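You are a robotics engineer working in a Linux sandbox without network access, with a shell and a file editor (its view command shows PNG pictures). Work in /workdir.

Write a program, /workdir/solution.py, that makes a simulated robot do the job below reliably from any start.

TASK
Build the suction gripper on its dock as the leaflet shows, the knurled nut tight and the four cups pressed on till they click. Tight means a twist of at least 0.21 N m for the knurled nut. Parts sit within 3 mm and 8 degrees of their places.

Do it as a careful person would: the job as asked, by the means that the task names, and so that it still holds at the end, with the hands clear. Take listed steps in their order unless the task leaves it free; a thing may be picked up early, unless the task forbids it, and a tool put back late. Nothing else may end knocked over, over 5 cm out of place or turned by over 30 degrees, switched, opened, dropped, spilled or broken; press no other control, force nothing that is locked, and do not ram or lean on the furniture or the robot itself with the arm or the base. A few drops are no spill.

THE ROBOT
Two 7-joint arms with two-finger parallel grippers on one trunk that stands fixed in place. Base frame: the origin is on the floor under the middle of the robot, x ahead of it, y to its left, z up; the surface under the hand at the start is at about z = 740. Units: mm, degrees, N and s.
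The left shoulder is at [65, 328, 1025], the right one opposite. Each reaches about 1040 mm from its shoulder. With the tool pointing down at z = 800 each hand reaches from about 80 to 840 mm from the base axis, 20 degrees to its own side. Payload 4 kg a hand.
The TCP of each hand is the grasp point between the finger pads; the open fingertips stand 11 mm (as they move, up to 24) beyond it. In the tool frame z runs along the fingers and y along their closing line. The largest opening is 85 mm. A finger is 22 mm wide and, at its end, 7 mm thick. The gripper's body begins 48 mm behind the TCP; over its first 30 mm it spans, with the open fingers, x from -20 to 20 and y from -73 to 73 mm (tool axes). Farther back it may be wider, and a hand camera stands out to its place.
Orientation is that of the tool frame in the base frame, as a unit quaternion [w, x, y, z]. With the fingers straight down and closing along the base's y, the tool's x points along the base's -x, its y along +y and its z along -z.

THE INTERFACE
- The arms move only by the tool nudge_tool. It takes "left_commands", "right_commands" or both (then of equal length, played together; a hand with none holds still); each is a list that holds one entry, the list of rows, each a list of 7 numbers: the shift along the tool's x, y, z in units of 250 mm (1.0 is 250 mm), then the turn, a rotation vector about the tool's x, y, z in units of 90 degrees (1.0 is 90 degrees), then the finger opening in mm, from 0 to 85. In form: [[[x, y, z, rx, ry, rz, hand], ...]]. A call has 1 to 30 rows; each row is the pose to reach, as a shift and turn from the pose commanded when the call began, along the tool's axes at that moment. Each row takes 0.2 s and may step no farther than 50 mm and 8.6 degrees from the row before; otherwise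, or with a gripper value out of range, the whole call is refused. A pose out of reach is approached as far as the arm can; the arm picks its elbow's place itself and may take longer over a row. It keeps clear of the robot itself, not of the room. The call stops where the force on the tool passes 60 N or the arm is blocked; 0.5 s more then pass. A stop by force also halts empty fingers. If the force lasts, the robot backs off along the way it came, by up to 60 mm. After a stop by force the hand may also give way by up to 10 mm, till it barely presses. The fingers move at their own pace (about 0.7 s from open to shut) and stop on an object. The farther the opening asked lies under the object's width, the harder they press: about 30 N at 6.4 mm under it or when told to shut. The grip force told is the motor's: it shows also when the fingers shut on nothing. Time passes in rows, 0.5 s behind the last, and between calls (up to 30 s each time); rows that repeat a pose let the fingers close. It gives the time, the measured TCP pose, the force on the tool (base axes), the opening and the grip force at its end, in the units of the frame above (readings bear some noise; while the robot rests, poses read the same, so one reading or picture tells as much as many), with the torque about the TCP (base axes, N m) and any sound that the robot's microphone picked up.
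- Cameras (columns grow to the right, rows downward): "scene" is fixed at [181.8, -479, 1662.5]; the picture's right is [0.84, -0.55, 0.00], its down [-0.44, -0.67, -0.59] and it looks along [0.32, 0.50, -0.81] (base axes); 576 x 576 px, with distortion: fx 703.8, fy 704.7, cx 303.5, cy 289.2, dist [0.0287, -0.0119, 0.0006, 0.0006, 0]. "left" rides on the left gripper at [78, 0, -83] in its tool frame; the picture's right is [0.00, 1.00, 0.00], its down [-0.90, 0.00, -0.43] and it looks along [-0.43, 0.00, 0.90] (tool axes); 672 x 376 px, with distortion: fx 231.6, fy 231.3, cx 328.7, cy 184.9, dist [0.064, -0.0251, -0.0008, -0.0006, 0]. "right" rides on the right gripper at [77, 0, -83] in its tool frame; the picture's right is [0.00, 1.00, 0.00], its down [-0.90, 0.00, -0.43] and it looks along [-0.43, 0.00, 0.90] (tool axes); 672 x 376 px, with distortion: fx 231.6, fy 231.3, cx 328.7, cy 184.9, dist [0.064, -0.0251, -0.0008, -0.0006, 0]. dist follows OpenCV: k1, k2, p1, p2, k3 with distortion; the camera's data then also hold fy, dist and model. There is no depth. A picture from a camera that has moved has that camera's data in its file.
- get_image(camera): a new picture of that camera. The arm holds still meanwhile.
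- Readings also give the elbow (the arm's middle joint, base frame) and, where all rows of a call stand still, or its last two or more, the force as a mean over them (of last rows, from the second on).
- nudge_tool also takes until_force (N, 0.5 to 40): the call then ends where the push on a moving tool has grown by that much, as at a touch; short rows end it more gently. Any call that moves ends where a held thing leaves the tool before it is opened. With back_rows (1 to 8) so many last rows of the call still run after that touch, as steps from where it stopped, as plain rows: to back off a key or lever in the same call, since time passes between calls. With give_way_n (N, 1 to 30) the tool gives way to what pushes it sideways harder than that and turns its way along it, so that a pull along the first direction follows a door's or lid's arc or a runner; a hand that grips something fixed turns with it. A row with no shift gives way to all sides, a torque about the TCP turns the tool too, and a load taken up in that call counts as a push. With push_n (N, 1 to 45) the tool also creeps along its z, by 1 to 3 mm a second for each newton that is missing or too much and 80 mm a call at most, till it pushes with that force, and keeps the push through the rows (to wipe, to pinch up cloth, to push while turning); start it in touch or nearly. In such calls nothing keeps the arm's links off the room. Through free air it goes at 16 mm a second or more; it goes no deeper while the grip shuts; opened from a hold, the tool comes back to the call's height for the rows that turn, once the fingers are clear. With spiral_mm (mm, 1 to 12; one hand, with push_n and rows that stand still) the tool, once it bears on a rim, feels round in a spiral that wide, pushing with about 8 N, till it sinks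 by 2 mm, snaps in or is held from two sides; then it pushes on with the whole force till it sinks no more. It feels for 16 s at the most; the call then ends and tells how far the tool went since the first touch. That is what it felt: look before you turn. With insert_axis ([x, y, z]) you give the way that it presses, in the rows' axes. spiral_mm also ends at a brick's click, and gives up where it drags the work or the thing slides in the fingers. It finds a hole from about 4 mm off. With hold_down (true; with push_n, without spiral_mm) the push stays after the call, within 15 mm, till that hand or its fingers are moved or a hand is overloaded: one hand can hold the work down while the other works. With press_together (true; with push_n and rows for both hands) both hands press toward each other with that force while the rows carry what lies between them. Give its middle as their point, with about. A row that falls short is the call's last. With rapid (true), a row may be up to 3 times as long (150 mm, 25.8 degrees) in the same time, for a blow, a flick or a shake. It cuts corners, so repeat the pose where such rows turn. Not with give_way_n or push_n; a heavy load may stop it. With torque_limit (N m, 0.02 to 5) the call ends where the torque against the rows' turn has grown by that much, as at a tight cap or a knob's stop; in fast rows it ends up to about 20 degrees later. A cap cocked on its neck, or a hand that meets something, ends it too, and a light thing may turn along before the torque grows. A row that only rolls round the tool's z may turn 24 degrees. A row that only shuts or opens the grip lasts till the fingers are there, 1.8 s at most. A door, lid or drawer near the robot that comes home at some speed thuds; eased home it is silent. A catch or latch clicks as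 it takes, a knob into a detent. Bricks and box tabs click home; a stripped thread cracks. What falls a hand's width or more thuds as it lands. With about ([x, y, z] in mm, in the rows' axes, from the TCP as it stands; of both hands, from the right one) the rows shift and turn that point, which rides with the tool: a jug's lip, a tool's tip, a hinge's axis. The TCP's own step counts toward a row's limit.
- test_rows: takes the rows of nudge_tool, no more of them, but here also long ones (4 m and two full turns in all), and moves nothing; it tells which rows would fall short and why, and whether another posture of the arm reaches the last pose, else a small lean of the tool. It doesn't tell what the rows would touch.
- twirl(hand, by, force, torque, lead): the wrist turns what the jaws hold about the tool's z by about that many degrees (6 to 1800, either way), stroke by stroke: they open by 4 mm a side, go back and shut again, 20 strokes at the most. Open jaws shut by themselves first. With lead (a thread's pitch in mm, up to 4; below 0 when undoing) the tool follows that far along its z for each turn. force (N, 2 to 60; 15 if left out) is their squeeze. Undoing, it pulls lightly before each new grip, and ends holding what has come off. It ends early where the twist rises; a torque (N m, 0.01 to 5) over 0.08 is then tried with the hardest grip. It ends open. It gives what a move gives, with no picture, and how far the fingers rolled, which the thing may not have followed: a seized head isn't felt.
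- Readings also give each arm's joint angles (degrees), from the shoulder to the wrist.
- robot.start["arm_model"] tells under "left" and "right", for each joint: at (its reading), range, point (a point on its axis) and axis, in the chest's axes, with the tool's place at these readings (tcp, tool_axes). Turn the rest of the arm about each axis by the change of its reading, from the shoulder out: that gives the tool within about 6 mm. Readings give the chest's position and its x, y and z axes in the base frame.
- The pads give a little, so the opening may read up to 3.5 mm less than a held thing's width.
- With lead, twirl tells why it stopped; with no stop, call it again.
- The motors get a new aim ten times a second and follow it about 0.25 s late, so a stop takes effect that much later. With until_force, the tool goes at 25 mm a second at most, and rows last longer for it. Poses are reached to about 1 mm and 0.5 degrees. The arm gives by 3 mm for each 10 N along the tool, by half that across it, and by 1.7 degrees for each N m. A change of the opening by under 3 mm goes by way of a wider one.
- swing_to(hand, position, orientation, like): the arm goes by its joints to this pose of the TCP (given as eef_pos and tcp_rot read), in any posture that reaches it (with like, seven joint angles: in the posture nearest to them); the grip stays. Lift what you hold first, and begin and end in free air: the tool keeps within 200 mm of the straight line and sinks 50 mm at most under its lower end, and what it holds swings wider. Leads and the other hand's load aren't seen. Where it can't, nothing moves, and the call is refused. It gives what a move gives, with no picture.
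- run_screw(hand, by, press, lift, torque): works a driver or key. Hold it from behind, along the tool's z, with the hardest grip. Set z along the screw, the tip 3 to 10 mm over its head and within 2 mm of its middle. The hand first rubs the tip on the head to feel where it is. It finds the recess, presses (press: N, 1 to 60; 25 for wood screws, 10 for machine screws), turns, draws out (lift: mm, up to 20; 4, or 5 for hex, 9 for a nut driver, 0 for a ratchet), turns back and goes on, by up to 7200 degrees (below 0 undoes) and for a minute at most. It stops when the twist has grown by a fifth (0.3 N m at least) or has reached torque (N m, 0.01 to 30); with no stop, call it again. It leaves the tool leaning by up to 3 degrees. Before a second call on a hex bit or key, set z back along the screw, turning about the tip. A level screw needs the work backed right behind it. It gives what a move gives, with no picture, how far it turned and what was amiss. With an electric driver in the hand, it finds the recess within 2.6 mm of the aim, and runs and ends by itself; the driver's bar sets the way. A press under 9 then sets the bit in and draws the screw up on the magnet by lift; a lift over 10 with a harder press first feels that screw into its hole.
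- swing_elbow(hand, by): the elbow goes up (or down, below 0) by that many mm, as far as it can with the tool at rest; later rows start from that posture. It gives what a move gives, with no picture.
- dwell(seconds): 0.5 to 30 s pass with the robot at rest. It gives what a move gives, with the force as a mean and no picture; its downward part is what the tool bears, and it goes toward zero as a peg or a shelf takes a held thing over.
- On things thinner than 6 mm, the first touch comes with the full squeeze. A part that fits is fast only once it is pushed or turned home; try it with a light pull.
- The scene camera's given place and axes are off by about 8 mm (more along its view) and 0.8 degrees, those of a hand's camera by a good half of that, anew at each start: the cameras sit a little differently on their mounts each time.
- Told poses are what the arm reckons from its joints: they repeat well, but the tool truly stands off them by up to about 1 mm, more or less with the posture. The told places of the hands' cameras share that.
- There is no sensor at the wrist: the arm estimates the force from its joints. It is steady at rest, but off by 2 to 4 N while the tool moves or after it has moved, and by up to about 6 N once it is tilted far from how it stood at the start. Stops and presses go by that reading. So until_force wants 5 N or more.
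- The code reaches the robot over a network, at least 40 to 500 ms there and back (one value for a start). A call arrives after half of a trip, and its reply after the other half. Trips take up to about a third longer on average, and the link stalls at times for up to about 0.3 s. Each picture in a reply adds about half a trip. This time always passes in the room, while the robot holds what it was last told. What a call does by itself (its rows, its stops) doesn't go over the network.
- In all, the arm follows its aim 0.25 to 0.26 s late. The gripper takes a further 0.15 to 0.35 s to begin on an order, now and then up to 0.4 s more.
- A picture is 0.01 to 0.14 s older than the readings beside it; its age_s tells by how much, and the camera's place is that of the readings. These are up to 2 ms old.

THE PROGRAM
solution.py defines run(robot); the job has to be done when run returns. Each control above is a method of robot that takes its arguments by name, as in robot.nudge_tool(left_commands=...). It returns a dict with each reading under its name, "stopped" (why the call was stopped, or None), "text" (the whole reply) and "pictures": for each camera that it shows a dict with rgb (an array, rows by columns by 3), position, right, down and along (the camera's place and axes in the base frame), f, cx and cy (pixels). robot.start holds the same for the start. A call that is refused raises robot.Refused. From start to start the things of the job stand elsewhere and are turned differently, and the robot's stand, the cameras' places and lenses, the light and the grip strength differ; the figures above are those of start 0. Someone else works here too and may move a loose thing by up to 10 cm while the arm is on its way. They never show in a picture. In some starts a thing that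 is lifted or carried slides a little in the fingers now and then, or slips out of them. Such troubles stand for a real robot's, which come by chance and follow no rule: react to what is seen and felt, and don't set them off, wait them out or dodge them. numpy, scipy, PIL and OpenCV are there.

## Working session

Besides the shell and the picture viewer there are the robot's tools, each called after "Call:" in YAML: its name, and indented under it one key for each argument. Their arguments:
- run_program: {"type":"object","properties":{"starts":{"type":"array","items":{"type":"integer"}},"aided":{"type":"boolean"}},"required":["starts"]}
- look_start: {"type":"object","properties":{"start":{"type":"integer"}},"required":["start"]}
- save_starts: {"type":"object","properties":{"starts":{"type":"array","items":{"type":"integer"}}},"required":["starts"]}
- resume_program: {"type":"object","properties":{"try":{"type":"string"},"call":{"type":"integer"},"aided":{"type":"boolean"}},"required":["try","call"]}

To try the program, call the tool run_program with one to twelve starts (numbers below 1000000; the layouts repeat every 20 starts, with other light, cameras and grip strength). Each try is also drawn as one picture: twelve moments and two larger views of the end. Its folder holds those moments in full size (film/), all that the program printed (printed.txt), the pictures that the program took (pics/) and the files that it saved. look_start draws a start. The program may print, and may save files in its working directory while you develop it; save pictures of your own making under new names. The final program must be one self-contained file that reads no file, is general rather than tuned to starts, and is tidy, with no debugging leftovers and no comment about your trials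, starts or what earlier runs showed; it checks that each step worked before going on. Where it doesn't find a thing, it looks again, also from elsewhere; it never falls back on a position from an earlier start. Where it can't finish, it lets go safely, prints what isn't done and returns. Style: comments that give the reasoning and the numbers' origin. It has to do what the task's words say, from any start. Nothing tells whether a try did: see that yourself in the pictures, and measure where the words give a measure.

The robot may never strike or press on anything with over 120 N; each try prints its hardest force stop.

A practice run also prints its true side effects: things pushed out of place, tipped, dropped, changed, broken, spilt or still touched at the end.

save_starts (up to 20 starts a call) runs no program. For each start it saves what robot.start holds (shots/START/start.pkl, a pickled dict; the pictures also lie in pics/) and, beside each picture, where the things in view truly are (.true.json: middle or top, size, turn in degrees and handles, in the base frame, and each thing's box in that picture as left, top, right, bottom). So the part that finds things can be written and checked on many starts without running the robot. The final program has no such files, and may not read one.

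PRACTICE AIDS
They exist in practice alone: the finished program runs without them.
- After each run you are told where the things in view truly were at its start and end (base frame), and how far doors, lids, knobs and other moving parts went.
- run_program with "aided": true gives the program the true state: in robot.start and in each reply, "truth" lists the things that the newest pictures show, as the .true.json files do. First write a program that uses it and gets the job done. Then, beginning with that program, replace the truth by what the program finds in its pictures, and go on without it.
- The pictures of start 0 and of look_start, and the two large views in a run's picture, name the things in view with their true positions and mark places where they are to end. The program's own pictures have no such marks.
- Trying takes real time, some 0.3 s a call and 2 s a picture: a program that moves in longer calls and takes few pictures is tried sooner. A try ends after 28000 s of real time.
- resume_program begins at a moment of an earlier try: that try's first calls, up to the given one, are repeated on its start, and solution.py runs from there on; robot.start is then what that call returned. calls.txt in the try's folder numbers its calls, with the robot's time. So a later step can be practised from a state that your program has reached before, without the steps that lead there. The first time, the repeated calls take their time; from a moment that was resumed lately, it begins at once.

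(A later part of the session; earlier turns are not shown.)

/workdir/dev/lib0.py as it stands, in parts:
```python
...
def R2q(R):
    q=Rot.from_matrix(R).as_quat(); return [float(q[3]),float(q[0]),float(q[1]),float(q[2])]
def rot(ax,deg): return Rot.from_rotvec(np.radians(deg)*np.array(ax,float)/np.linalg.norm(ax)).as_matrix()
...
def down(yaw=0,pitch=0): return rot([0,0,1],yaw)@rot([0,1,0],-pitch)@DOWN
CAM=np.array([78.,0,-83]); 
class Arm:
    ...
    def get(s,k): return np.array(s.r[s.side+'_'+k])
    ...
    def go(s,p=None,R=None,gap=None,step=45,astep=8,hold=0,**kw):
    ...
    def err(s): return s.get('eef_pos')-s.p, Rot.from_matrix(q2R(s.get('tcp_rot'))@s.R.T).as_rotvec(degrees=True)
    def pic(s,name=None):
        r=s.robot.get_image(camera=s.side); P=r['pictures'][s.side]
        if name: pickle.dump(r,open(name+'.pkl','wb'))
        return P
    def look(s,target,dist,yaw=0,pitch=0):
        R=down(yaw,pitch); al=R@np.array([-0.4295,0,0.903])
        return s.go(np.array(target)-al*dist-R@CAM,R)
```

View /workdir/tmp/m.png

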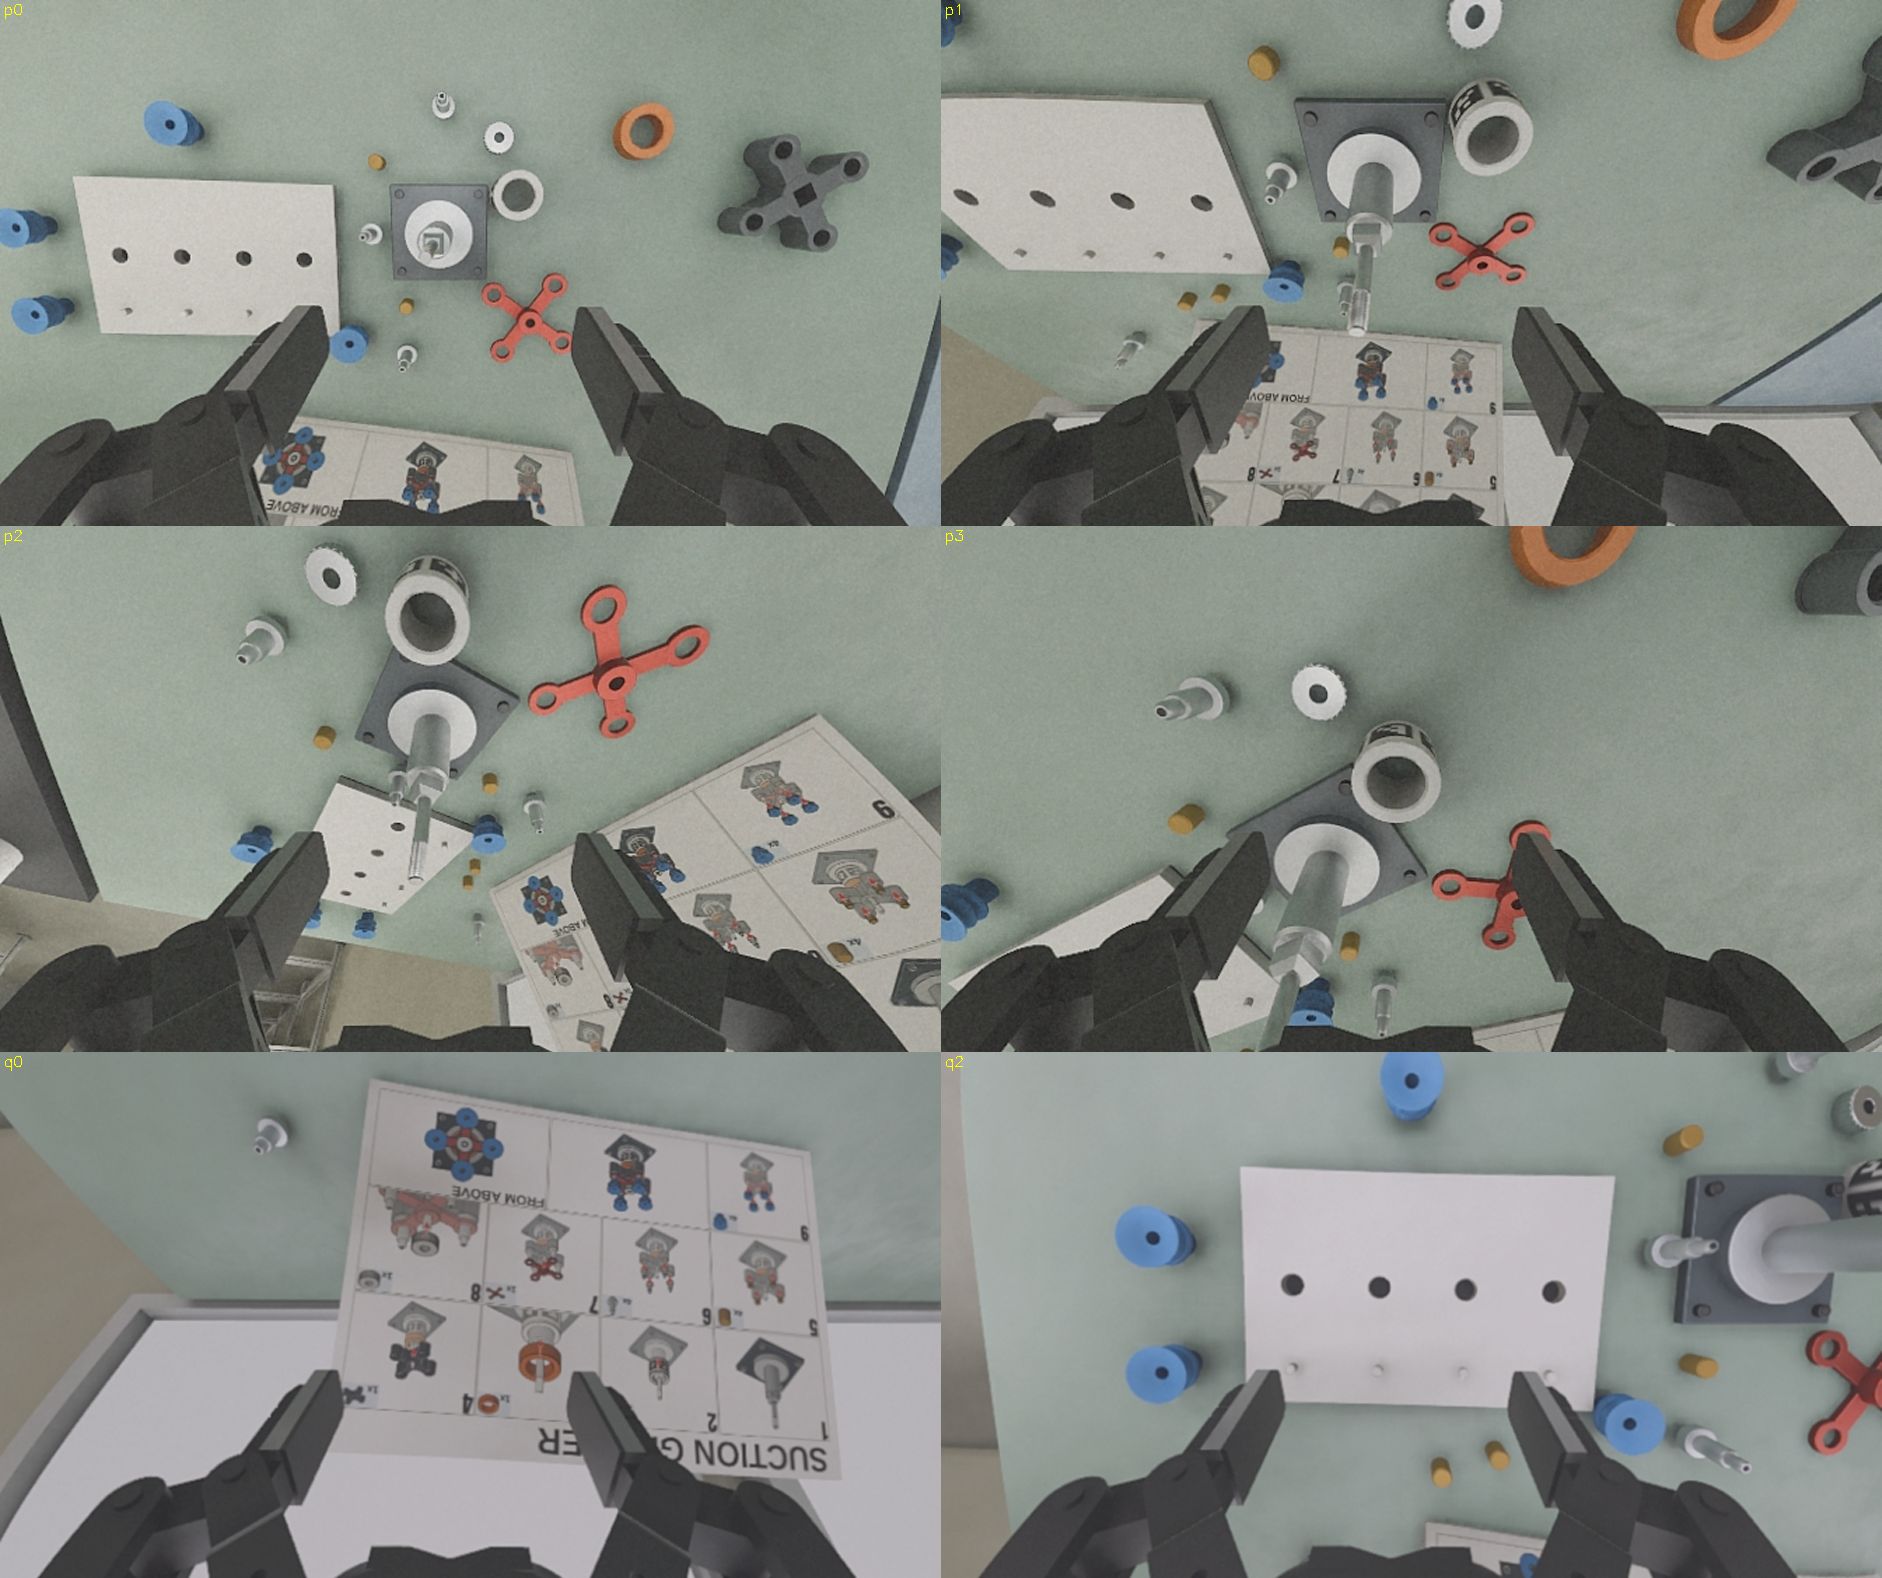

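```bash
cd /workdir; cat > dev/geo.py <<'E'
import numpy as np, cv2, pickle, json
np.set_printoptions(precision=2,suppress=True,linewidth=200)
def load(f):
    if f.endswith('.png'):
        P=json.load(open(f[:-4]+'.json')); P['rgb']=cv2.imread(f)[:,:,::-1].copy(); return P
    d=pickle.load(open(f,'rb')); return d if 'rgb' in d else list(d['pictures'].values())[0]
def KM(P): return np.array([[P['f'],0,P['cx']],[0,P['fy'],P['cy']],[0,0,1.]])
def RM(P): return np.array([P['right'],P['down'],P['along']],float)
def proj(P,X):
    X=np.asarray(X,float); c=(X.reshape(-1,3)-P['position'])@RM(P).T
    return cv2.projectPoints(c,np.zeros(3),np.zeros(3),KM(P),np.array(P['dist'],float))[0].reshape(X.shape[:-1]+(2,))
def ray(P,uv):
    uv=np.asarray(uv,float); n=cv2.undistortPoints(uv.reshape(-1,1,2),KM(P),np.array(P['dist'],float)).reshape(-1,2)
    d=np.c_[n,np.ones(len(n))]@RM(P); d/=np.linalg.norm(d,axis=1)[:,None]; return d.reshape(uv.shape[:-1]+(3,))
def onz(P,uv,z):
    d=ray(P,uv); return np.array(P['position'])+d*((z-P['position'][2])/d[...,2])[...,None]
def tri(obs):
    A=np.zeros((3,3)); b=np.zeros(3)
    for P,uv in obs:
        d=ray(P,uv); M=np.eye(3)-np.outer(d,d); A+=M; b+=M@P['position']
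    return np.linalg.solve(A,b)
E
cat > tmp/a.py <<'E'
import sys; sys.path.insert(0,'dev')
from geo import *
R='runs/002_start0/'
q0=load(R+'q0.pkl'); sc=load(R+'pics/002_scene.png'); p2=load(R+'p2.pkl');p0=load(R+'p0.pkl');p1=load(R+'p1.pkl')
f=lambda x,y,r=0,c=0:((x-941*c)/1.4,(y-526*r)/1.4)
print(onz(q0,f(371,1080,2),740),onz(q0,f(810,1153,2),740))
print(tri([(q0,f(371,1080,2)),(p2,f(491,888,1))]),tri([(q0,f(810,1153,2)),(p2,f(818,715,1))]))
print(tri([(q0,f(840,1478,2)),(sc,(320+400/4,0))]))
print('rod top',tri([(p1,f(1357,330,0,1)),(p2,f(416,880,1)),(p0,f(428,256))]))
print('plate',onz(p0,[f(390,184),f(487,185),f(486,279),f(394,279)],750))
E
python3 tmp/a.py
```

```text
[712.37 -96.68 740.  ] [778.7  322.84 740.  ]
[713.05 -98.04 735.54] [778.61 323.76 736.92]
[948.04 324.3  994.41]
rod top [481.08 147.94 898.12]
plate [[424.09  93.35 750.  ]
 [425.22 201.7  750.  ]
 [533.8  201.95 750.  ]
 [533.38  93.17 750.  ]]
```

```bash
cd /workdir; cat > dev/e2.py <<'E'
def run(robot):
    L=Arm(robot,'left'); Rr=Arm(robot,'right')
    r=Rr.go([350,-450,1100])
    A=np.array([779,323,740.]); B=np.array([712,-97,740.]); a=np.array([.988,-.156,0]); up=a*.56+np.array([0,0,.83])
    for i,(u,v) in enumerate([(.14,222),(.38,222),(.62,222),(.86,222),(.86,140),(.62,140),(.38,140),(.14,140),(.14,62),(.42,62),(.78,62)]):
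        tg=A+(B-A)*u+up*(v-8)
        if i==0: L.look(tg,260,-9,30.5)
        r=L.look(tg,150 if v>100 else 160,-9,30.5 if v>100 else 15); print(L.err(),L.get('joint angles'),r['t']); L.pic('p%02d'%i)
E
cat dev/lib0.py dev/e2.py > solution.py
```

```text
(no output)
```

Call:
run_program:
  starts: [0]

```text
start 0: the program ran to its end; ended at 27 s after 24 calls; force stops 0; side effects: none; picture: runs/003_start0/film.png
truly, at the start (base frame, mm): marker sleeve middle [444.0, 233.0, 763.0], turned 104.0 degrees; bumper ring middle [380.0, 368.0, 749.0], turned 128.0 degrees; manifold middle [446.0, 526.0, 756.0], turned -58.0 degrees; stem retainer middle [592.0, 257.0, 749.0], turned -36.0 degrees; bronze filter middle [574.0, 110.0, 749.0], turned 14.0 degrees; cup stem middle [354.0, 157.0, 765.0], turned 39.0 degrees; bronze filter middle [409.0, 83.0, 749.0], turned -122.0 degrees; cup stem middle [749.0, -193.0, 765.0], turned -125.0 degrees; bronze filter middle [649.0, -41.0, 749.0], turned -30.0 degrees; cup stem middle [632.0, 110.0, 765.0], turned -88.0 degrees; bronze filter middle [664.0, -86.0, 749.0], turned 41.0 degrees; cup stem middle [487.0, 75.0, 765.0], turned 48.0 degrees; knurled nut middle [384.0, 216.0, 747.0], turned -97.0 degrees; suction cup middle [612.0, 47.0, 758.0], turned 142.0 degrees; suction cup middle [378.0, -112.0, 758.0], turned 147.0 degrees; suction cup middle [575.0, -290.0, 758.0], turned -114.0 degrees
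truly, at the end (base frame, mm): marker sleeve middle [444.0, 233.0, 763.0], turned 104.0 degrees; bumper ring middle [380.0, 368.0, 749.0], turned 128.0 degrees; manifold middle [446.0, 526.0, 756.0], turned -58.0 degrees; stem retainer middle [592.0, 257.0, 749.0], turned -36.0 degrees; bronze filter middle [574.0, 110.0, 749.0], turned 14.0 degrees; cup stem middle [354.0, 157.0, 765.0], turned 39.0 degrees; bronze filter middle [409.0, 83.0, 749.0], turned -122.0 degrees; cup stem middle [749.0, -193.0, 765.0], turned -125.0 degrees; bronze filter middle [649.0, -41.0, 749.0], turned -30.0 degrees; cup stem middle [632.0, 110.0, 765.0], turned -88.0 degrees; bronze filter middle [664.0, -86.0, 749.0], turned 41.0 degrees; cup stem middle [487.0, 75.0, 765.0], turned 48.0 degrees; knurled nut middle [384.0, 216.0, 747.0], turned -97.0 degrees; suction cup middle [612.0, 47.0, 758.0], turned 142.0 degrees; suction cup middle [378.0, -112.0, 758.0], turned 147.0 degrees; suction cup middle [575.0, -290.0, 758.0], turned -114.0 degrees
(array([ 0.32, -1.04,  0.5 ]), array([ 0.11,  0.38, -0.01])) [166.4 -69.9  98.1  39.5  80.   71.6 162.2] 8.4
(array([-0.  , -0.14,  0.6 ]), array([ 0.09,  0.13, -0.02])) [175.1 -69.1 100.6  40.   82.1  72.1 153.1] 10.9
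(array([14.68, 93.06, -0.1 ]), array([-0.16, -0.21, -0.08])) [175.2 -71.8  92.1  40.8  90.7  75.1 151.5] 13.2
(array([ 29.96, 192.96,   0.1 ]), array([-0.17, -0.32, -0.07])) [175.2 -71.7  92.1  41.   90.7  75.1 151.3] 14.5
(array([ 29.83, 192.9 ,   0.86]), array([-0.1 , -0.44,  0.07])) [166.2 -74.   94.8  64.6  94.9  69.7 135.1] 16.1
(array([ 30.55, 191.9 ,   0.16]), array([-0.35, -0.19, -0.25])) [156.5 -75.5  91.7  64.7  93.1  68.7 145.1] 17.8
(array([ 29.87, 192.  ,   0.36]), array([-0.27, -0.2 , -0.11])) [149.1 -76.9  90.   60.2  89.6  67.6 157.6] 19.5
(array([ 30.39, 192.4 ,  -0.34]), array([-0.35, -0.19, -0.25])) [145.  -78.8  88.   49.5  85.7  68.1 173.5] 21.2
(array([ 52.07, 189.53,  34.69]), array([ -1.47, -10.03,   0.08])) [147.5 -81.4  82.8  45.6  91.   76.  175.2] 22.5
(array([ 52.23, 189.23,  34.09]), array([-1.46, -9.92,  0.08])) [152.5 -80.2  84.8  57.5  93.9  76.4 157.6] 24.3
(array([ 52.85, 189.73,  34.19]), array([-1.37, -9.79,  0.33])) [164.9 -78.6  87.8  60.6  96.5  77.9 141.6] 26.2
```

```bash
cd /workdir; cat > tmp/a.py <<'E'
import sys; sys.path.insert(0,'dev')
from geo import *
A=np.array([779,323,738.]); B=np.array([712,-97,738.]); a=np.array([.988,-.156,0]); up=a*.56+np.array([0,0,.83])
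ex=(B-A)/np.linalg.norm(B-A)
S=4
out=[]
for i,(u0,v0) in [(0,(0,180)),(1,(105,180)),(4,(105,95)),(5,(0,95))]:
    P=load('runs/003_start0/p%02d.pkl'%i)
    u,v=np.meshgrid(np.arange(u0,u0+115,1/S),np.arange(v0+100,v0,-1/S))
    m=proj(P,A+u[...,None]*ex+v[...,None]*up).astype(np.float32)
    out.append(cv2.remap(P['rgb'],m[...,0],m[...,1],cv2.INTER_CUBIC))
M=np.hstack(out); M=np.clip(M*1.25,0,255).astype(np.uint8)
cv2.imwrite('tmp/m.png',M[:,:,::-1])
E
python3 tmp/a.py
```

```text
(no output)
```

View /workdir/tmp/m.png

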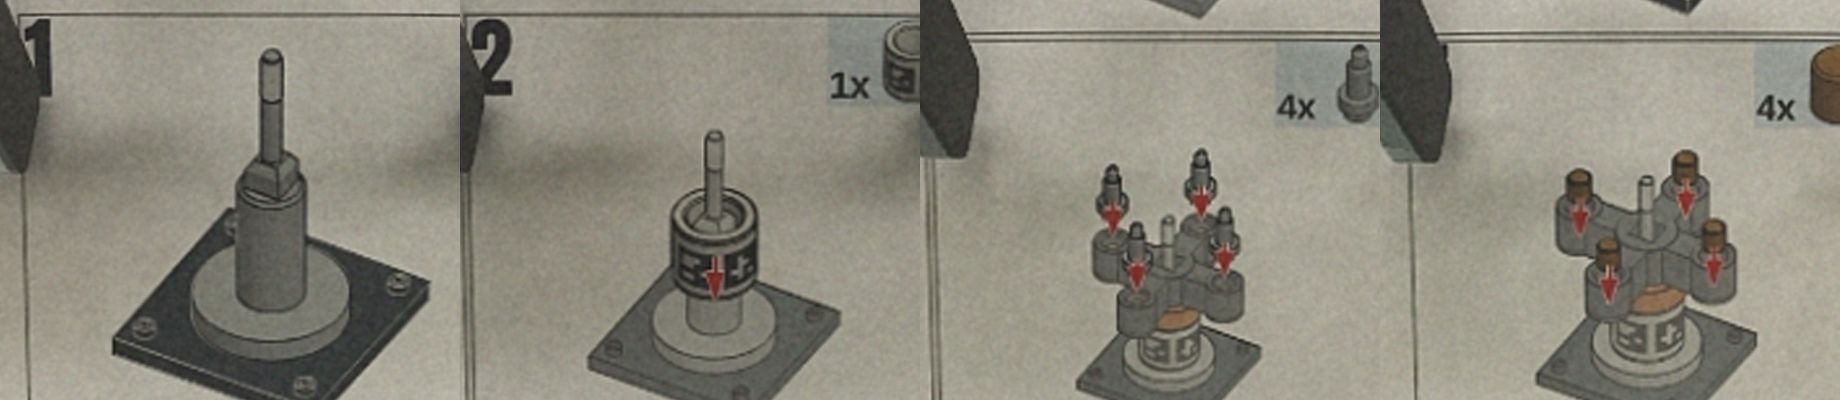

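```bash
cd /workdir; cat > tmp/a.py <<'E'
import pickle,numpy as np
from scipy.spatial.transform import Rotation as Rot
np.set_printoptions(precision=2,suppress=True,linewidth=200)
for s in (0,7):
  d=pickle.load(open(f'shots/{s}/start.pkl','rb'))
  for side in ('left','right'):
    m=d['arm_model'][side]; R=np.eye(3); t=np.zeros(3); pts=[];ax=[]
    for at,p,a in zip(m['at'],m['point'],m['axis']):
        p=np.array(p);a=np.array(a)/np.linalg.norm(a); pts.append(R@p+t); ax.append(R@a)
        Q=Rot.from_rotvec(-np.radians(at)*a).as_matrix(); t=t+R@(p-Q@p); R=R@Q
    if s==0: print(side,np.c_[pts,ax])
    print(R@m['tcp']+t,(R@np.array(m['tool_axes']).T).ravel())
for s in range(20):
  d=pickle.load(open(f'shots/{s}/start.pkl','rb'))
  o=[]
  for side in('left','right'):
    P=d['pictures'][side]; q=d[side+'_tcp_rot']; R=Rot.from_quat(q[1:]+q[:1]).as_matrix()
    o+=[R.T@(P['position']-np.array(d[side+'_eef_pos'])),P['along']@R,P['f'],P['rgb'].shape[1]]
  print(s,*o, np.array(d['left_joint angles']).round().astype(int),np.array(d['right_joint angles']).round().astype(int))
E
python3 tmp/a.py
```

```text
left [[  60.    330.   -128.4     0.      0.     -1.  ]
 [  59.98  335.37    0.     -0.      1.      0.  ]
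 [  60.03  341.74  210.36    0.      0.      1.  ]
 [  60.04  335.39  420.71    0.      1.     -0.  ]
 [  59.97  329.02  629.11    0.      0.      1.  ]
 [  60.06  328.89  735.08    0.      1.     -0.  ]
 [  60.1   328.66  902.48   -0.     -0.      1.  ]]
[  60.14  328.64 1044.48] [-1. -0. -0.  0. -1. -0. -0. -0.  1.]
right [[  60.   -330.   -128.4     0.      0.      1.  ]
 [  59.97 -335.4     0.     -0.      1.      0.  ]
 [  59.96 -341.72  210.38    0.      0.     -1.  ]
 [  60.   -335.4   420.82   -0.      1.     -0.  ]
 [  60.08 -328.99  629.19   -0.     -0.     -1.  ]
 [  60.1  -328.81  735.18   -0.      1.     -0.  ]
 [  60.17 -328.6   902.58   -0.     -0.     -1.  ]]
[  60.2  -328.62 1044.68] [-1.  0.  0. -0. -1.  0.  0.  0.  1.]
[  60.05  328.66 1044.64] [-1.  0.  0. -0. -1. -0.  0. -0.  1.]
[  59.91 -328.76 1044.59] [-1. -0.  0.  0. -1. -0.  0. -0.  1.]
0 [ 78.76   0.39 -82.04] [-0.43 -0.    0.9 ] 231.6 672 [ 77.     1.15 -82.4 ] [-0.43 -0.    0.9 ] 231.6 672 [117 -35  59  89  31 108 127] [ 39  14  -2  72   0  95 139]
1 [ 77.7   -0.44 -82.6 ] [-0.43 -0.    0.9 ] 231.6 672 [ 77.8   -0.11 -82.6 ] [-0.43  0.    0.9 ] 231.6 672 [ 11  19 -26  77   8  86 144] [112 -22  70  81  22 106 142]
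2 [ 77.4   0.7 -82.6] [-0.43  0.    0.9 ] 231.6 672 [ 76.6   0.7 -82.4] [-0.43 -0.    0.9 ] 231.6 672 [ 42  13   2  72   0  95 140] [119 -26  71  84  25 104 137]
3 [ 76.53   0.85 -82.45] [-0.43  0.    0.9 ] 231.6 672 [ 75.9    0.15 -82.1 ] [-0.43  0.    0.9 ] 231.6 672 [-33  27 -81  88  26  88 132] [-15  16 -50  81  12  88 146]
4 [ 77.6   0.3 -82.6] [-0.43  0.    0.9 ] 231.6 672 [ 77.4   0.7 -82.4] [-0.43  0.    0.9 ] 231.6 672 [ -3  11 -29  84   5  86 154] [-20  14 -51  83  10  88 150]
5 [ 76.    -0.05 -82.  ] [-0.43 -0.    0.9 ] 231.6 672 [ 76.04  -0.85 -82.25] [-0.43 -0.    0.9 ] 231.6 672 [  0  15 -33  80   8  88 148] [ -3  16 -37  79   9  88 147]
6 [ 76.1    0.55 -82.5 ] [-0.43 -0.    0.9 ] 231.6 672 [ 76.24  -0.1  -82.25] [-0.43  0.    0.9 ] 231.6 672 [  1   5 -15  76   1  99 164] [ 21  23 -19  68   7  90 141]
7 [ 76.14  -0.1  -82.55] [-0.43  0.    0.9 ] 231.6 672 [ 76.9  -1.  -82.3] [-0.43  0.    0.9 ] 231.6 672 [130 -31  76  89  30  97 128] [ 10  20 -30  72  10  90 142]
8 [ 77.27   0.75 -82.15] [-0.43  0.    0.9 ] 231.6 672 [ 76.6   0.8 -82.3] [-0.43  0.    0.9 ] 231.6 672 [ -3   6 -21  90   2  84 161] [ 38  10   0  72   0  98 143]
9 [ 77.43  -0.19 -82.59] [-0.43 -0.    0.9 ] 231.6 672 [ 77.4    0.45 -82.5 ] [-0.43 -0.    0.9 ] 231.6 672 [  4   9 -19  75   3  96 158] [ 12   5 -23  80   2  95 146]
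10 [ 76.5    1.06 -82.3 ] [-0.43 -0.    0.9 ] 231.6 672 [ 75.8   0.5 -82.3] [-0.43  0.    0.9 ] 231.6 672 [ 11   4 -23  80   2  96 146] [ 23   5 -11  80   1  95 146]
11 [ 76.2  -0.2 -82.5] [-0.43 -0.    0.9 ] 231.6 672 [ 76.53  -1.15 -82.15] [-0.43 -0.    0.9 ] 231.6 672 [  7  21 -33  75  11  87 141] [-48  33 -90  82  33  97 143]
12 [ 77.1  -1.2 -82. ] [-0.43  0.    0.9 ] 231.6 672 [ 77.5   -0.84 -82.1 ] [-0.43  0.    0.9 ] 231.6 672 [122 -28  71  84  27 104 134] [ 42  14   1  73   0  93 139]
13 [ 77.14   0.94 -82.46] [-0.43  0.    0.9 ] 231.6 672 [ 76.24   0.96 -82.55] [-0.43  0.    0.9 ] 231.6 672 [ -8  18 -46  82  13  85 143] [-30  13 -61  76  11  97 151]
14 [ 76.56   1.32 -82.24] [-0.43 -0.    0.9 ] 231.6 672 [ 76.2   0.4 -82.1] [-0.43 -0.    0.9 ] 231.6 672 [ 34   7  -1  73   0 100 145] [-50  32 -88  87  32  91 144]
15 [ 76.    -0.03 -82.5 ] [-0.43  0.    0.9 ] 231.6 672 [ 76.3  -0.3 -82.1] [-0.43  0.    0.9 ] 231.6 672 [  59   19   81   87  -18   90 -159] [  8  20 -30  78  10  85 143]
16 [ 77.26   0.89 -82.25] [-0.43  0.    0.9 ] 231.6 672 [ 76.3    0.95 -82.4 ] [-0.43  0.    0.9 ] 231.6 672 [ -2  10 -26  78   4  93 156] [ -4  14 -36  76   8  93 150]
17 [ 77.4   -0.45 -82.3 ] [-0.43 -0.    0.9 ] 231.6 672 [ 77.54   0.28 -82.55] [-0.43 -0.    0.9 ] 231.6 672 [ 35  13  -6  74   1  94 139] [  33   22   65   78  -20   92 -150]
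18 [ 74.5    0.85 -78.4 ] [-0.43 -0.    0.9 ] 231.6 672 [ 75.7    0.21 -81.5 ] [-0.43 -0.    0.9 ] 231.6 672 [ -3  14 -34  81   8  87 149] [  2  16 -34  72   9  94 146]
19 [ 77.27  -1.17 -82.31] [-0.43 -0.    0.9 ] 231.6 672 [ 78.2  -0.5 -82.1] [-0.43 -0.    0.9 ] 231.6 672 [ -1  13 -30  86   6  83 151] [ -5  14 -36  75   8  94 149]
```

```bash
cd /workdir; cat >> dev/lib0.py <<'E'
def Rz(d): return rot([0,0,1],d)
def Ry(d): return rot([0,1,0],d)
SIGN={'left':np.array([-1,1,1,1,1,1,1]),'right':np.array([1,1,-1,1,-1,1,-1])}
SH={'left':np.array([60,330,1025.]),'right':np.array([60,-330,1025.])}
def ik(side,p,R,psi=0):
    L1,L2,L3=420.8,314.3,309.4
    w=np.array(p)-L3*R[:,2]-SH[side]; d=np.linalg.norm(w)
    if d>L1+L2-1: return None
    n=w/d; up=np.array([0,0,1.])-n*n[2]; up/=np.linalg.norm(up)
    a=(L1**2-L2**2+d*d)/(2*d); e=a*n+np.sqrt(L1**2-a*a)*(rot(n,psi)@up)
    a1=np.degrees(np.arctan2(e[1],e[0])); a2=np.degrees(np.arccos(e[2]/L1)); A=Rz(a1)@Ry(a2)
    v=A.T@(w-e)/L2; a3=np.degrees(np.arctan2(v[1],v[0])); a4=np.degrees(np.arccos(v[2])); A=A@Rz(a3)@Ry(a4)
    a5,a6,a7=Rot.from_matrix(A.T@R@Rz(180)).as_euler('ZYZ',degrees=True)
    return SIGN[side]*np.array([a1,a2,a3,a4,a5,a6,a7])
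def swing(s,p,R,psi=0):
    j=ik(s.side,p,R,psi)
    s.r=s.robot.swing_to(hand=s.side,position=[float(x) for x in p],orientation=R2q(R),like=[float(x) for x in j])
    s.p=np.array(p,float); s.R=R
    return j
Arm.swing=swing
def lookpose(target,dist,yaw=0,pitch=0):
    R=down(yaw,pitch); al=R@np.array([-0.4295,0,0.903])
    return np.array(target)-al*dist-R@CAM,R
def show(a,tag=''):
    e=a.err(); print(tag,'t',a.r['t'],'err',*e,'j',a.get('joint angles').round().astype(int),'ik',np.round(ik(a.side,a.p,a.R)).astype(int),'F',a.get('force'))
E
cat > dev/e3.py <<'E'
def run(robot):
    L=Arm(robot,'left'); Rr=Arm(robot,'right')
    Rr.swing([420,-400,1050],down(180)); show(Rr); print(Rr.r['text'][-600:])
    L.swing([450,300,1050],down(180)); show(L)
    for p,y in [([480,100,1000],180),([600,-100,850],180),([400,-200,850],180),([400,-200,850],90),([400,-200,1000],90),([480,150,1000],90),([446,526,900],90),([446,526,900],180),([446,526,900],270),([480,150,1000],270),([480,150,1000],180)]:
        L.go(p,down(y)); show(L)
    r=robot.test_rows(left_commands=[[[2,0,0,0,0,0,85]]]); print({k:v for k,v in r.items()})
    r=robot.test_rows(left_commands=[[[0.1,0,0,0,0,0,85]]]); print({k:v for k,v in r.items()})
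    A=np.array([779,323,740.]); B=np.array([712,-97,740.]); a=np.array([.988,-.156,0]); up=a*.56+np.array([0,0,.83])
    first=True
    for i,(u,v) in enumerate([(.62,222),(.86,222),(.86,140),(.62,140),(.14,62),(.42,62),(.78,62)]):
        tg=A+(B-A)*u+up*(v-8)
        if first: L.go([480,150,1080]);L.swing(*lookpose(tg,260,-9,30.5)); show(L); first=False
        r=L.look(tg,150 if v>100 else 160,-9,30.5 if v>100 else 15); show(L); L.pic('p%02d'%i)
E
cat dev/lib0.py dev/e3.py > solution.py
```

```text
(no output)
```

Call:
run_program:
  starts: [0]

```text
start 0: the program crashed; ended at 62 s after 20 calls; force stops 0; side effects: none; picture: runs/004_start0/film.png
truly, at the start (base frame, mm): marker sleeve middle [444.0, 233.0, 763.0], turned 104.0 degrees; bumper ring middle [380.0, 368.0, 749.0], turned 128.0 degrees; manifold middle [446.0, 526.0, 756.0], turned -58.0 degrees; stem retainer middle [592.0, 257.0, 749.0], turned -36.0 degrees; bronze filter middle [574.0, 110.0, 749.0], turned 14.0 degrees; cup stem middle [354.0, 157.0, 765.0], turned 39.0 degrees; bronze filter middle [409.0, 83.0, 749.0], turned -122.0 degrees; cup stem middle [749.0, -193.0, 765.0], turned -125.0 degrees; bronze filter middle [649.0, -41.0, 749.0], turned -30.0 degrees; cup stem middle [632.0, 110.0, 765.0], turned -88.0 degrees; bronze filter middle [664.0, -86.0, 749.0], turned 41.0 degrees; cup stem middle [487.0, 75.0, 765.0], turned 48.0 degrees; knurled nut middle [384.0, 216.0, 747.0], turned -97.0 degrees; suction cup middle [612.0, 47.0, 758.0], turned 142.0 degrees; suction cup middle [378.0, -112.0, 758.0], turned 147.0 degrees; suction cup middle [575.0, -290.0, 758.0], turned -114.0 degrees
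truly, at the end (base frame, mm): marker sleeve middle [444.0, 233.0, 763.0], turned 104.0 degrees; bumper ring middle [380.0, 368.0, 749.0], turned 128.0 degrees; manifold middle [446.0, 526.0, 756.0], turned -58.0 degrees; stem retainer middle [592.0, 257.0, 749.0], turned -36.0 degrees; bronze filter middle [574.0, 110.0, 749.0], turned 14.0 degrees; cup stem middle [354.0, 157.0, 765.0], turned 39.0 degrees; bronze filter middle [409.0, 83.0, 749.0], turned -122.0 degrees; cup stem middle [749.0, -193.0, 765.0], turned -125.0 degrees; bronze filter middle [649.0, -41.0, 749.0], turned -30.0 degrees; cup stem middle [632.0, 110.0, 765.0], turned -88.0 degrees; cup stem middle [487.0, 75.0, 765.0], turned 48.0 degrees; knurled nut middle [384.0, 216.0, 747.0], turned -97.0 degrees; suction cup middle [612.0, 47.0, 758.0], turned 142.0 degrees; suction cup middle [378.0, -112.0, 758.0], turned 147.0 degrees; suction cup middle [575.0, -290.0, 758.0], turned -114.0 degrees; suction cup middle [480.0, -289.0, 758.0], turned 40.0 degrees
.1 -0.5  0. ] [-0.11 -0.11  0.  ] j [ 23  22   0  87   0  70 -23] ik [ 23  22   0  87   0  71 -23] F [-0.4 -0.1 -1.3]
{'stopped': None, 'text': 'left hand would fall short: row 1 (row 1: joint 4 at its end (1 is at the shoulder); short by 266.0 mm and 0.0 degrees; no clear posture reaches the last pose from here)', 'left hand would fall short': 'row 1 (row 1: joint 4 at its end (1 is at the shoulder); short by 266.0 mm and 0.0 degrees; no clear posture reaches the last pose from here)', 'pictures': {}}
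{'stopped': None, 'text': 'every row is in reach', 'every row is in reach': '', 'pictures': {}}
 t 58.2 err [-0.12 -0.49 -0.41] [ 0.15 -0.09  0.13] j [ 23  42  -3  56  13  53 159] ik [ 25  41   0  57  10  53 161] F [-0.7 -1.4  1.2]
 t 59.7 err [-0.62 -0.14 -0.1 ] [0.17 0.13 0.12] j [ 22  60  -4  30  12  61 163] ik [ 22  60   0  31   8  60 164] F [-0.8 -0.8  1.1]
AttributeError: 'NoneType' object has no attribute 'rint'

The above exception was the direct cause of the following exception:

Traceback (most recent call last):
  File "solution.py", line 77, in run
    r=L.look(tg,150 if v>100 else 160,-9,30.5 if v>100 else 15); show(L); L.pic('p%02d'%i)
                                                                 ~~~~^^^
  File "solution.py", line 63, in show
    e=a.err(); print(tag,'t',a.r['t'],'err',*e,'j',a.get('joint angles').round().astype(int),'ik',np.round(ik(a.side,a.p,a.R)).astype(int),'F',a.get('force'))
                                                                                                  ~~~~~~~~^^^^^^^^^^^^^^^^^^^^
TypeError: loop of ufunc does not support argument 0 of type NoneType which has no callable rint method
```

```bash
cd /workdir; head -c 2600 runs/004_start0/printed.txt | cut -c1-170;  cat > tmp/a.py <<'E'
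import sys; sys.path.insert(0,'dev')
from geo import *
A=np.array([779,323,738.]); B=np.array([712,-97,738.]); a=np.array([.988,-.156,0]); up=a*.56+np.array([0,0,.83])
ex=(B-A)/np.linalg.norm(B-A)
S=4
out=[]
for f,(u0,v0) in [('004_start0/p00',(210,175)),('002_start0/q1',(315,175)),('002_start0/q1',(210,90)),('002_start0/q1',(315,90)),('002_start0/q1',(0,5)),('002_start0/q1',(120,5)),('002_start0/q1',(280,5))]:
    P=load('runs/%s.pkl'%f)
    u,v=np.meshgrid(np.arange(u0,u0+115,1/S),np.arange(v0+100,v0,-1/S))
    m=proj(P,A+u[...,None]*ex+v[...,None]*up).astype(np.float32)
    out.append(cv2.remap(P['rgb'],m[...,0],m[...,1],cv2.INTER_CUBIC))
out.append(out[0]*0)
M=np.vstack([np.hstack(out[:4]),np.hstack(out[4:])]); M=np.clip(M*1.25,0,255).astype(np.uint8)
cv2.imwrite('tmp/m.png',M[:,:,::-1])
E
python3 tmp/a.py
```

```text
 t 7.3 err [0.2 0.  0.1] [ 0.11  0.11 -0.11] j [-11   9   1  96   0  75  11] ik [-11   9   0  96   0  75  11] F [ 0.3 -0.7 -0.7]
eft_force: [0.8, -0.8, 1.4]
left_moment: [-0.04, -0.1, 0.0]
left_finger_gap: 85.1
left_finger_force: 0.0
left_joint angles: [116.7, -35.3, 58.9, 89.3, 31.1, 107.9, 127.2]
left_elbow: [174.9, 539.0, 1372.1]
right_eef_pos: [420.2, -400.0, 1050.1]
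right_tcp_rot: [-0.001, 1.0, -0.001, -0.001]
right_force: [0.3, -0.7, -0.7]
right_moment: [-0.06, 0.09, 0.2]
right_finger_gap: 85.1
right_finger_force: 0.1
right_joint angles: [-10.7, 8.7, 0.6, 96.3, -0.2, 75.1, 11.4]
right_elbow: [121.1, -346.9, 1441.1]
chest position: [-0.1, -0.2, 1024.7]
chest axes: [[1.0, 0.0, 0.0], [0.0, 1.0, 0.0], [0.0, 0.0, 1.0]]
 t 14.8 err [-0.1 -0.4  0.1] [ 0.11  0.11 -0.11] j [ 5 12  1 92  0 76 -4] ik [ 4 12  0 92  0 76 -4] F [-0.3  0.5  0.2]
 t 17.3 err [0.  1.2 0.5] [0.   0.11 0.  ] j [ 26  25  -4  82   2  72 -30] ik [ 29  25   0  83   0  72 -29] F [ 0.2 -0.1  0.6]
 t 20.2 err [0.5 0.2 1. ] [0.   0.11 0.  ] j [ 38  65  -3  33   2  82 -39] ik [ 39  64   0  34   0  81 -39] F [ 0.   1.6 -1. ]
 t 22.7 err [ 1.   0.9 -0.5] [0.   0.23 0.  ] j [ 56  54  -2  58   2  68 -58] ik [ 57  53   0  58   0  68 -57] F [0.  0.2 1.2]
 t 26.6 err [-0.6 -0.1 -0.5] [-0.08 -0.24  0.32] j [ 48  56 -23  58  20  70  21] ik [57 53  0 58  0 68 33] F [ 0.4 -0.6 -0.1]
 t 28.1 err [-0.3 -0.3  0.5] [-0.16 -0.16  0.16] j [ 50  50 -24  40  18  92  25] ik [57 49  0 40  0 91 33] F [-0.7 -0.7 -0.5]
 t 30.5 err [-0.1  0.3  0.7] [-0.08 -0.08  0.08] j [  4  25 -28  86  12  72  56] ik [23 22  0 87  0 71 67] F [-0.2 -0.6  0.5]
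 t 33.8 err [ 0.5 -0.7  0.3] [ 0.08 -0.08  0.08] j [-41  28 -20 102  12  53 106] ik [-27  26   0 102   0  52 117] F [ 0.7 -1.   0. ]
 t 37.7 err [-0.2 -0.2  0.3] [-0.23  0.   -0.11] j [-25  26   3 102  -2  52  29] ik [-27  26   0 102   0  52  27] F [ 0.4 -0.5  0.9]
 t 40.9 err [ 0.1 -0.1 -0.1] [-0.08 -0.24 -0.08] j [ -9  27  26 103 -14  53 -49] ik [-27  26   0 102   0  52 -63] F [-0.4 -1.1  0.1]
 t 43.4 err [-0.3  0.1 -0.5] [ 0.24 -0.24 -0.08] j [  37   23   20   88   -8   71 -106] ik [  23   22    0   87    0   71 -113] F [-0.8 -0.6 -0.4]
 t 46.5 err [-0.1 -0.5  0. ] [-0.11 -0.11  0.  ] j [ 23  22   0  87   0  70 -23] ik [ 23  22   0  87   0  71 -23] F [-0.4 -0.1 -1.3]
{'stopped': None, 'text': 'left hand would fall short: row 1 (row 1: joint 4 at its end (1 is at the shoulder); short by 266.0 mm and 0.0 degrees; no clear posture reache
```

View /workdir/tmp/m.png

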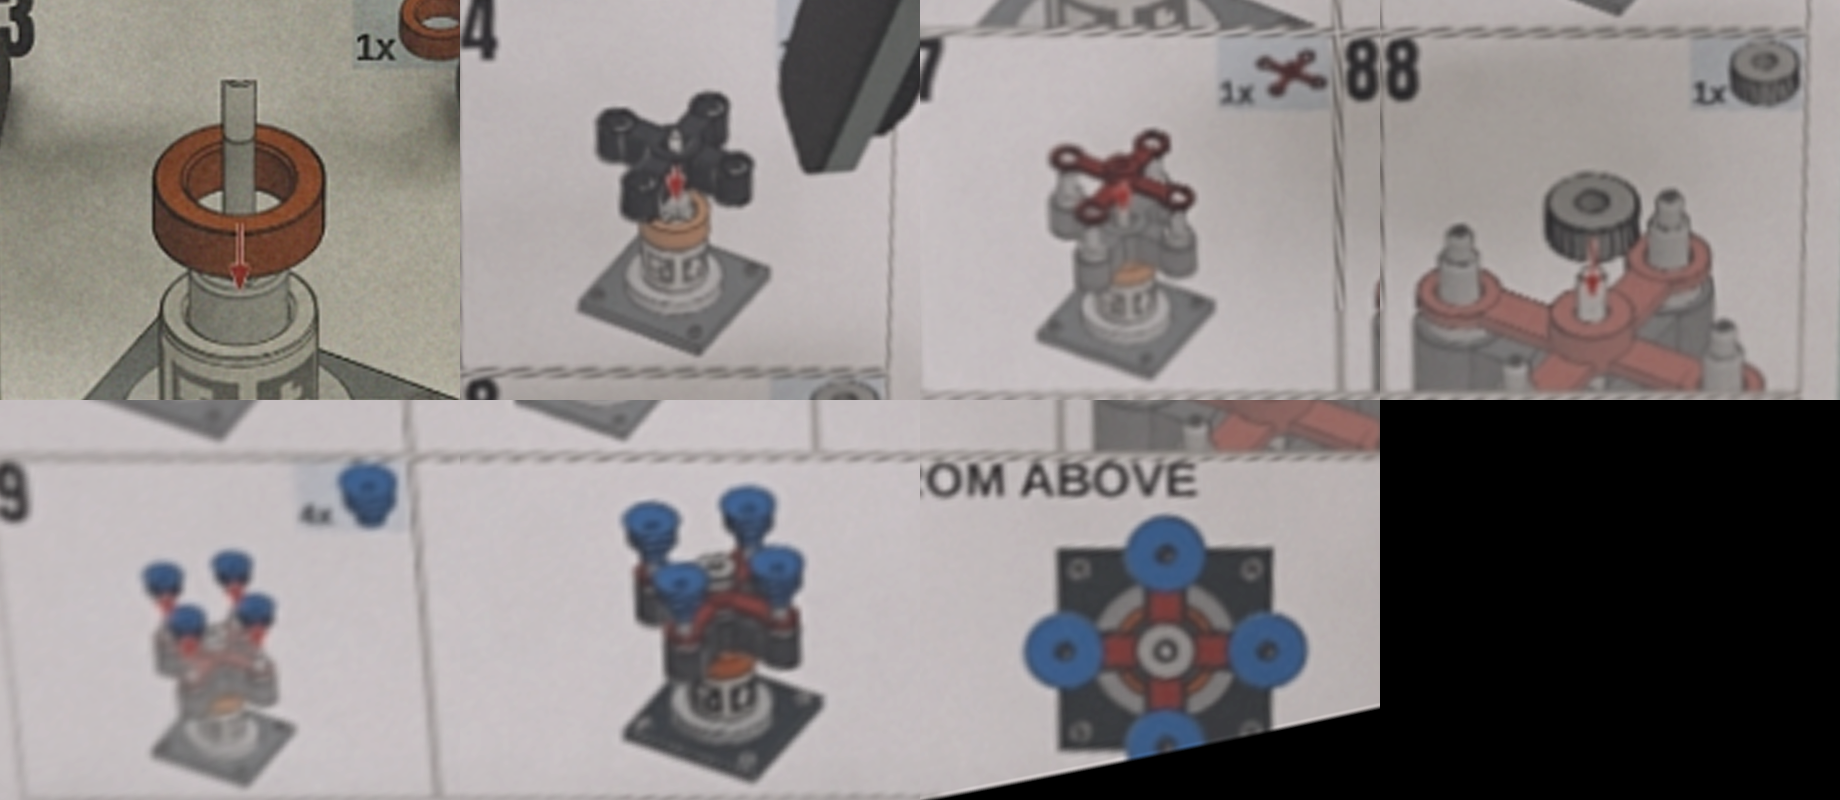

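```bash
cd /workdir; sed -i "s/'ik',np.round(ik(a.side,a.p,a.R)).astype(int),//" dev/lib0.py; cat >> dev/lib0.py <<'E'
def save(a,name):
    P=a.pic(); P=dict(P); P['tcp']=a.get('eef_pos'); P['q']=a.get('tcp_rot'); P['gap']=float(a.get('finger_gap')); P['side']=a.side; P['all']={k:v for k,v in a.r.items() if k!='pictures'}
    pickle.dump(P,open(name+'.pkl','wb')); return P
E
cat > dev/e4.py <<'E'
def run(robot):
    L=Arm(robot,'left'); Rr=Arm(robot,'right')
    Rr.swing([420,-400,1050],down(180))
    L.swing([450,300,1050],down(180))
    D=np.array([479,147.5,760])
    i=0
    for yaw,pitch,d in [(180,0,330),(90,0,330),(20,0,330),(90,-20,300),(180,-25,300),(270,0,330),(310,-20,300),(270,25,300),(180,25,300)]:
        L.look(D,d,yaw,pitch); show(L); save(L,'c%d'%i); i+=1
    L.go([300,300,1000],down(180)); 
    for g in (85,60,40,20,0):
        L.go(gap=g,hold=3); save(L,'g%d'%g)
    L.go(gap=85)
    # side views
    def side(name,tg,yaw,pitch,d):
        p,R=lookpose(tg,d,yaw,pitch)
        L.go([*L.p[:2],1000]); L.go([*p[:2],1000],R); L.go(p,R); show(L,name); save(L,name)
    side('dock1',[479,147.5,835],100,50,190)
    side('stem',[354,157,765],150,35,135)
    side('nut',[384,216,750],150,10,135)
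    side('ring',[380,368,750],200,20,145)
    side('man1',[446,526,765],180,-25,150)
    side('man2',[446,526,760],220,30,170)
    side('ret1',[592,257,750],190,20,165)
    side('cup',[378,-112,760],160,40,140)
    L.go([*L.p[:2],1050]); L.go([450,150,1050],down(180))
    # the other gripper
    Rr.go([450,-200,1000],down(180))
    L.swing(*lookpose([450,-200,1080],260,-90,64.6)); show(L); save(L,'grip0')
    Rr.go(R=down(90)); save(L,'grip1'); Rr.go(gap=20,hold=3); save(L,'grip2'); 
E
cat dev/lib0.py dev/e4.py > solution.py
```

```text
(no output)
```

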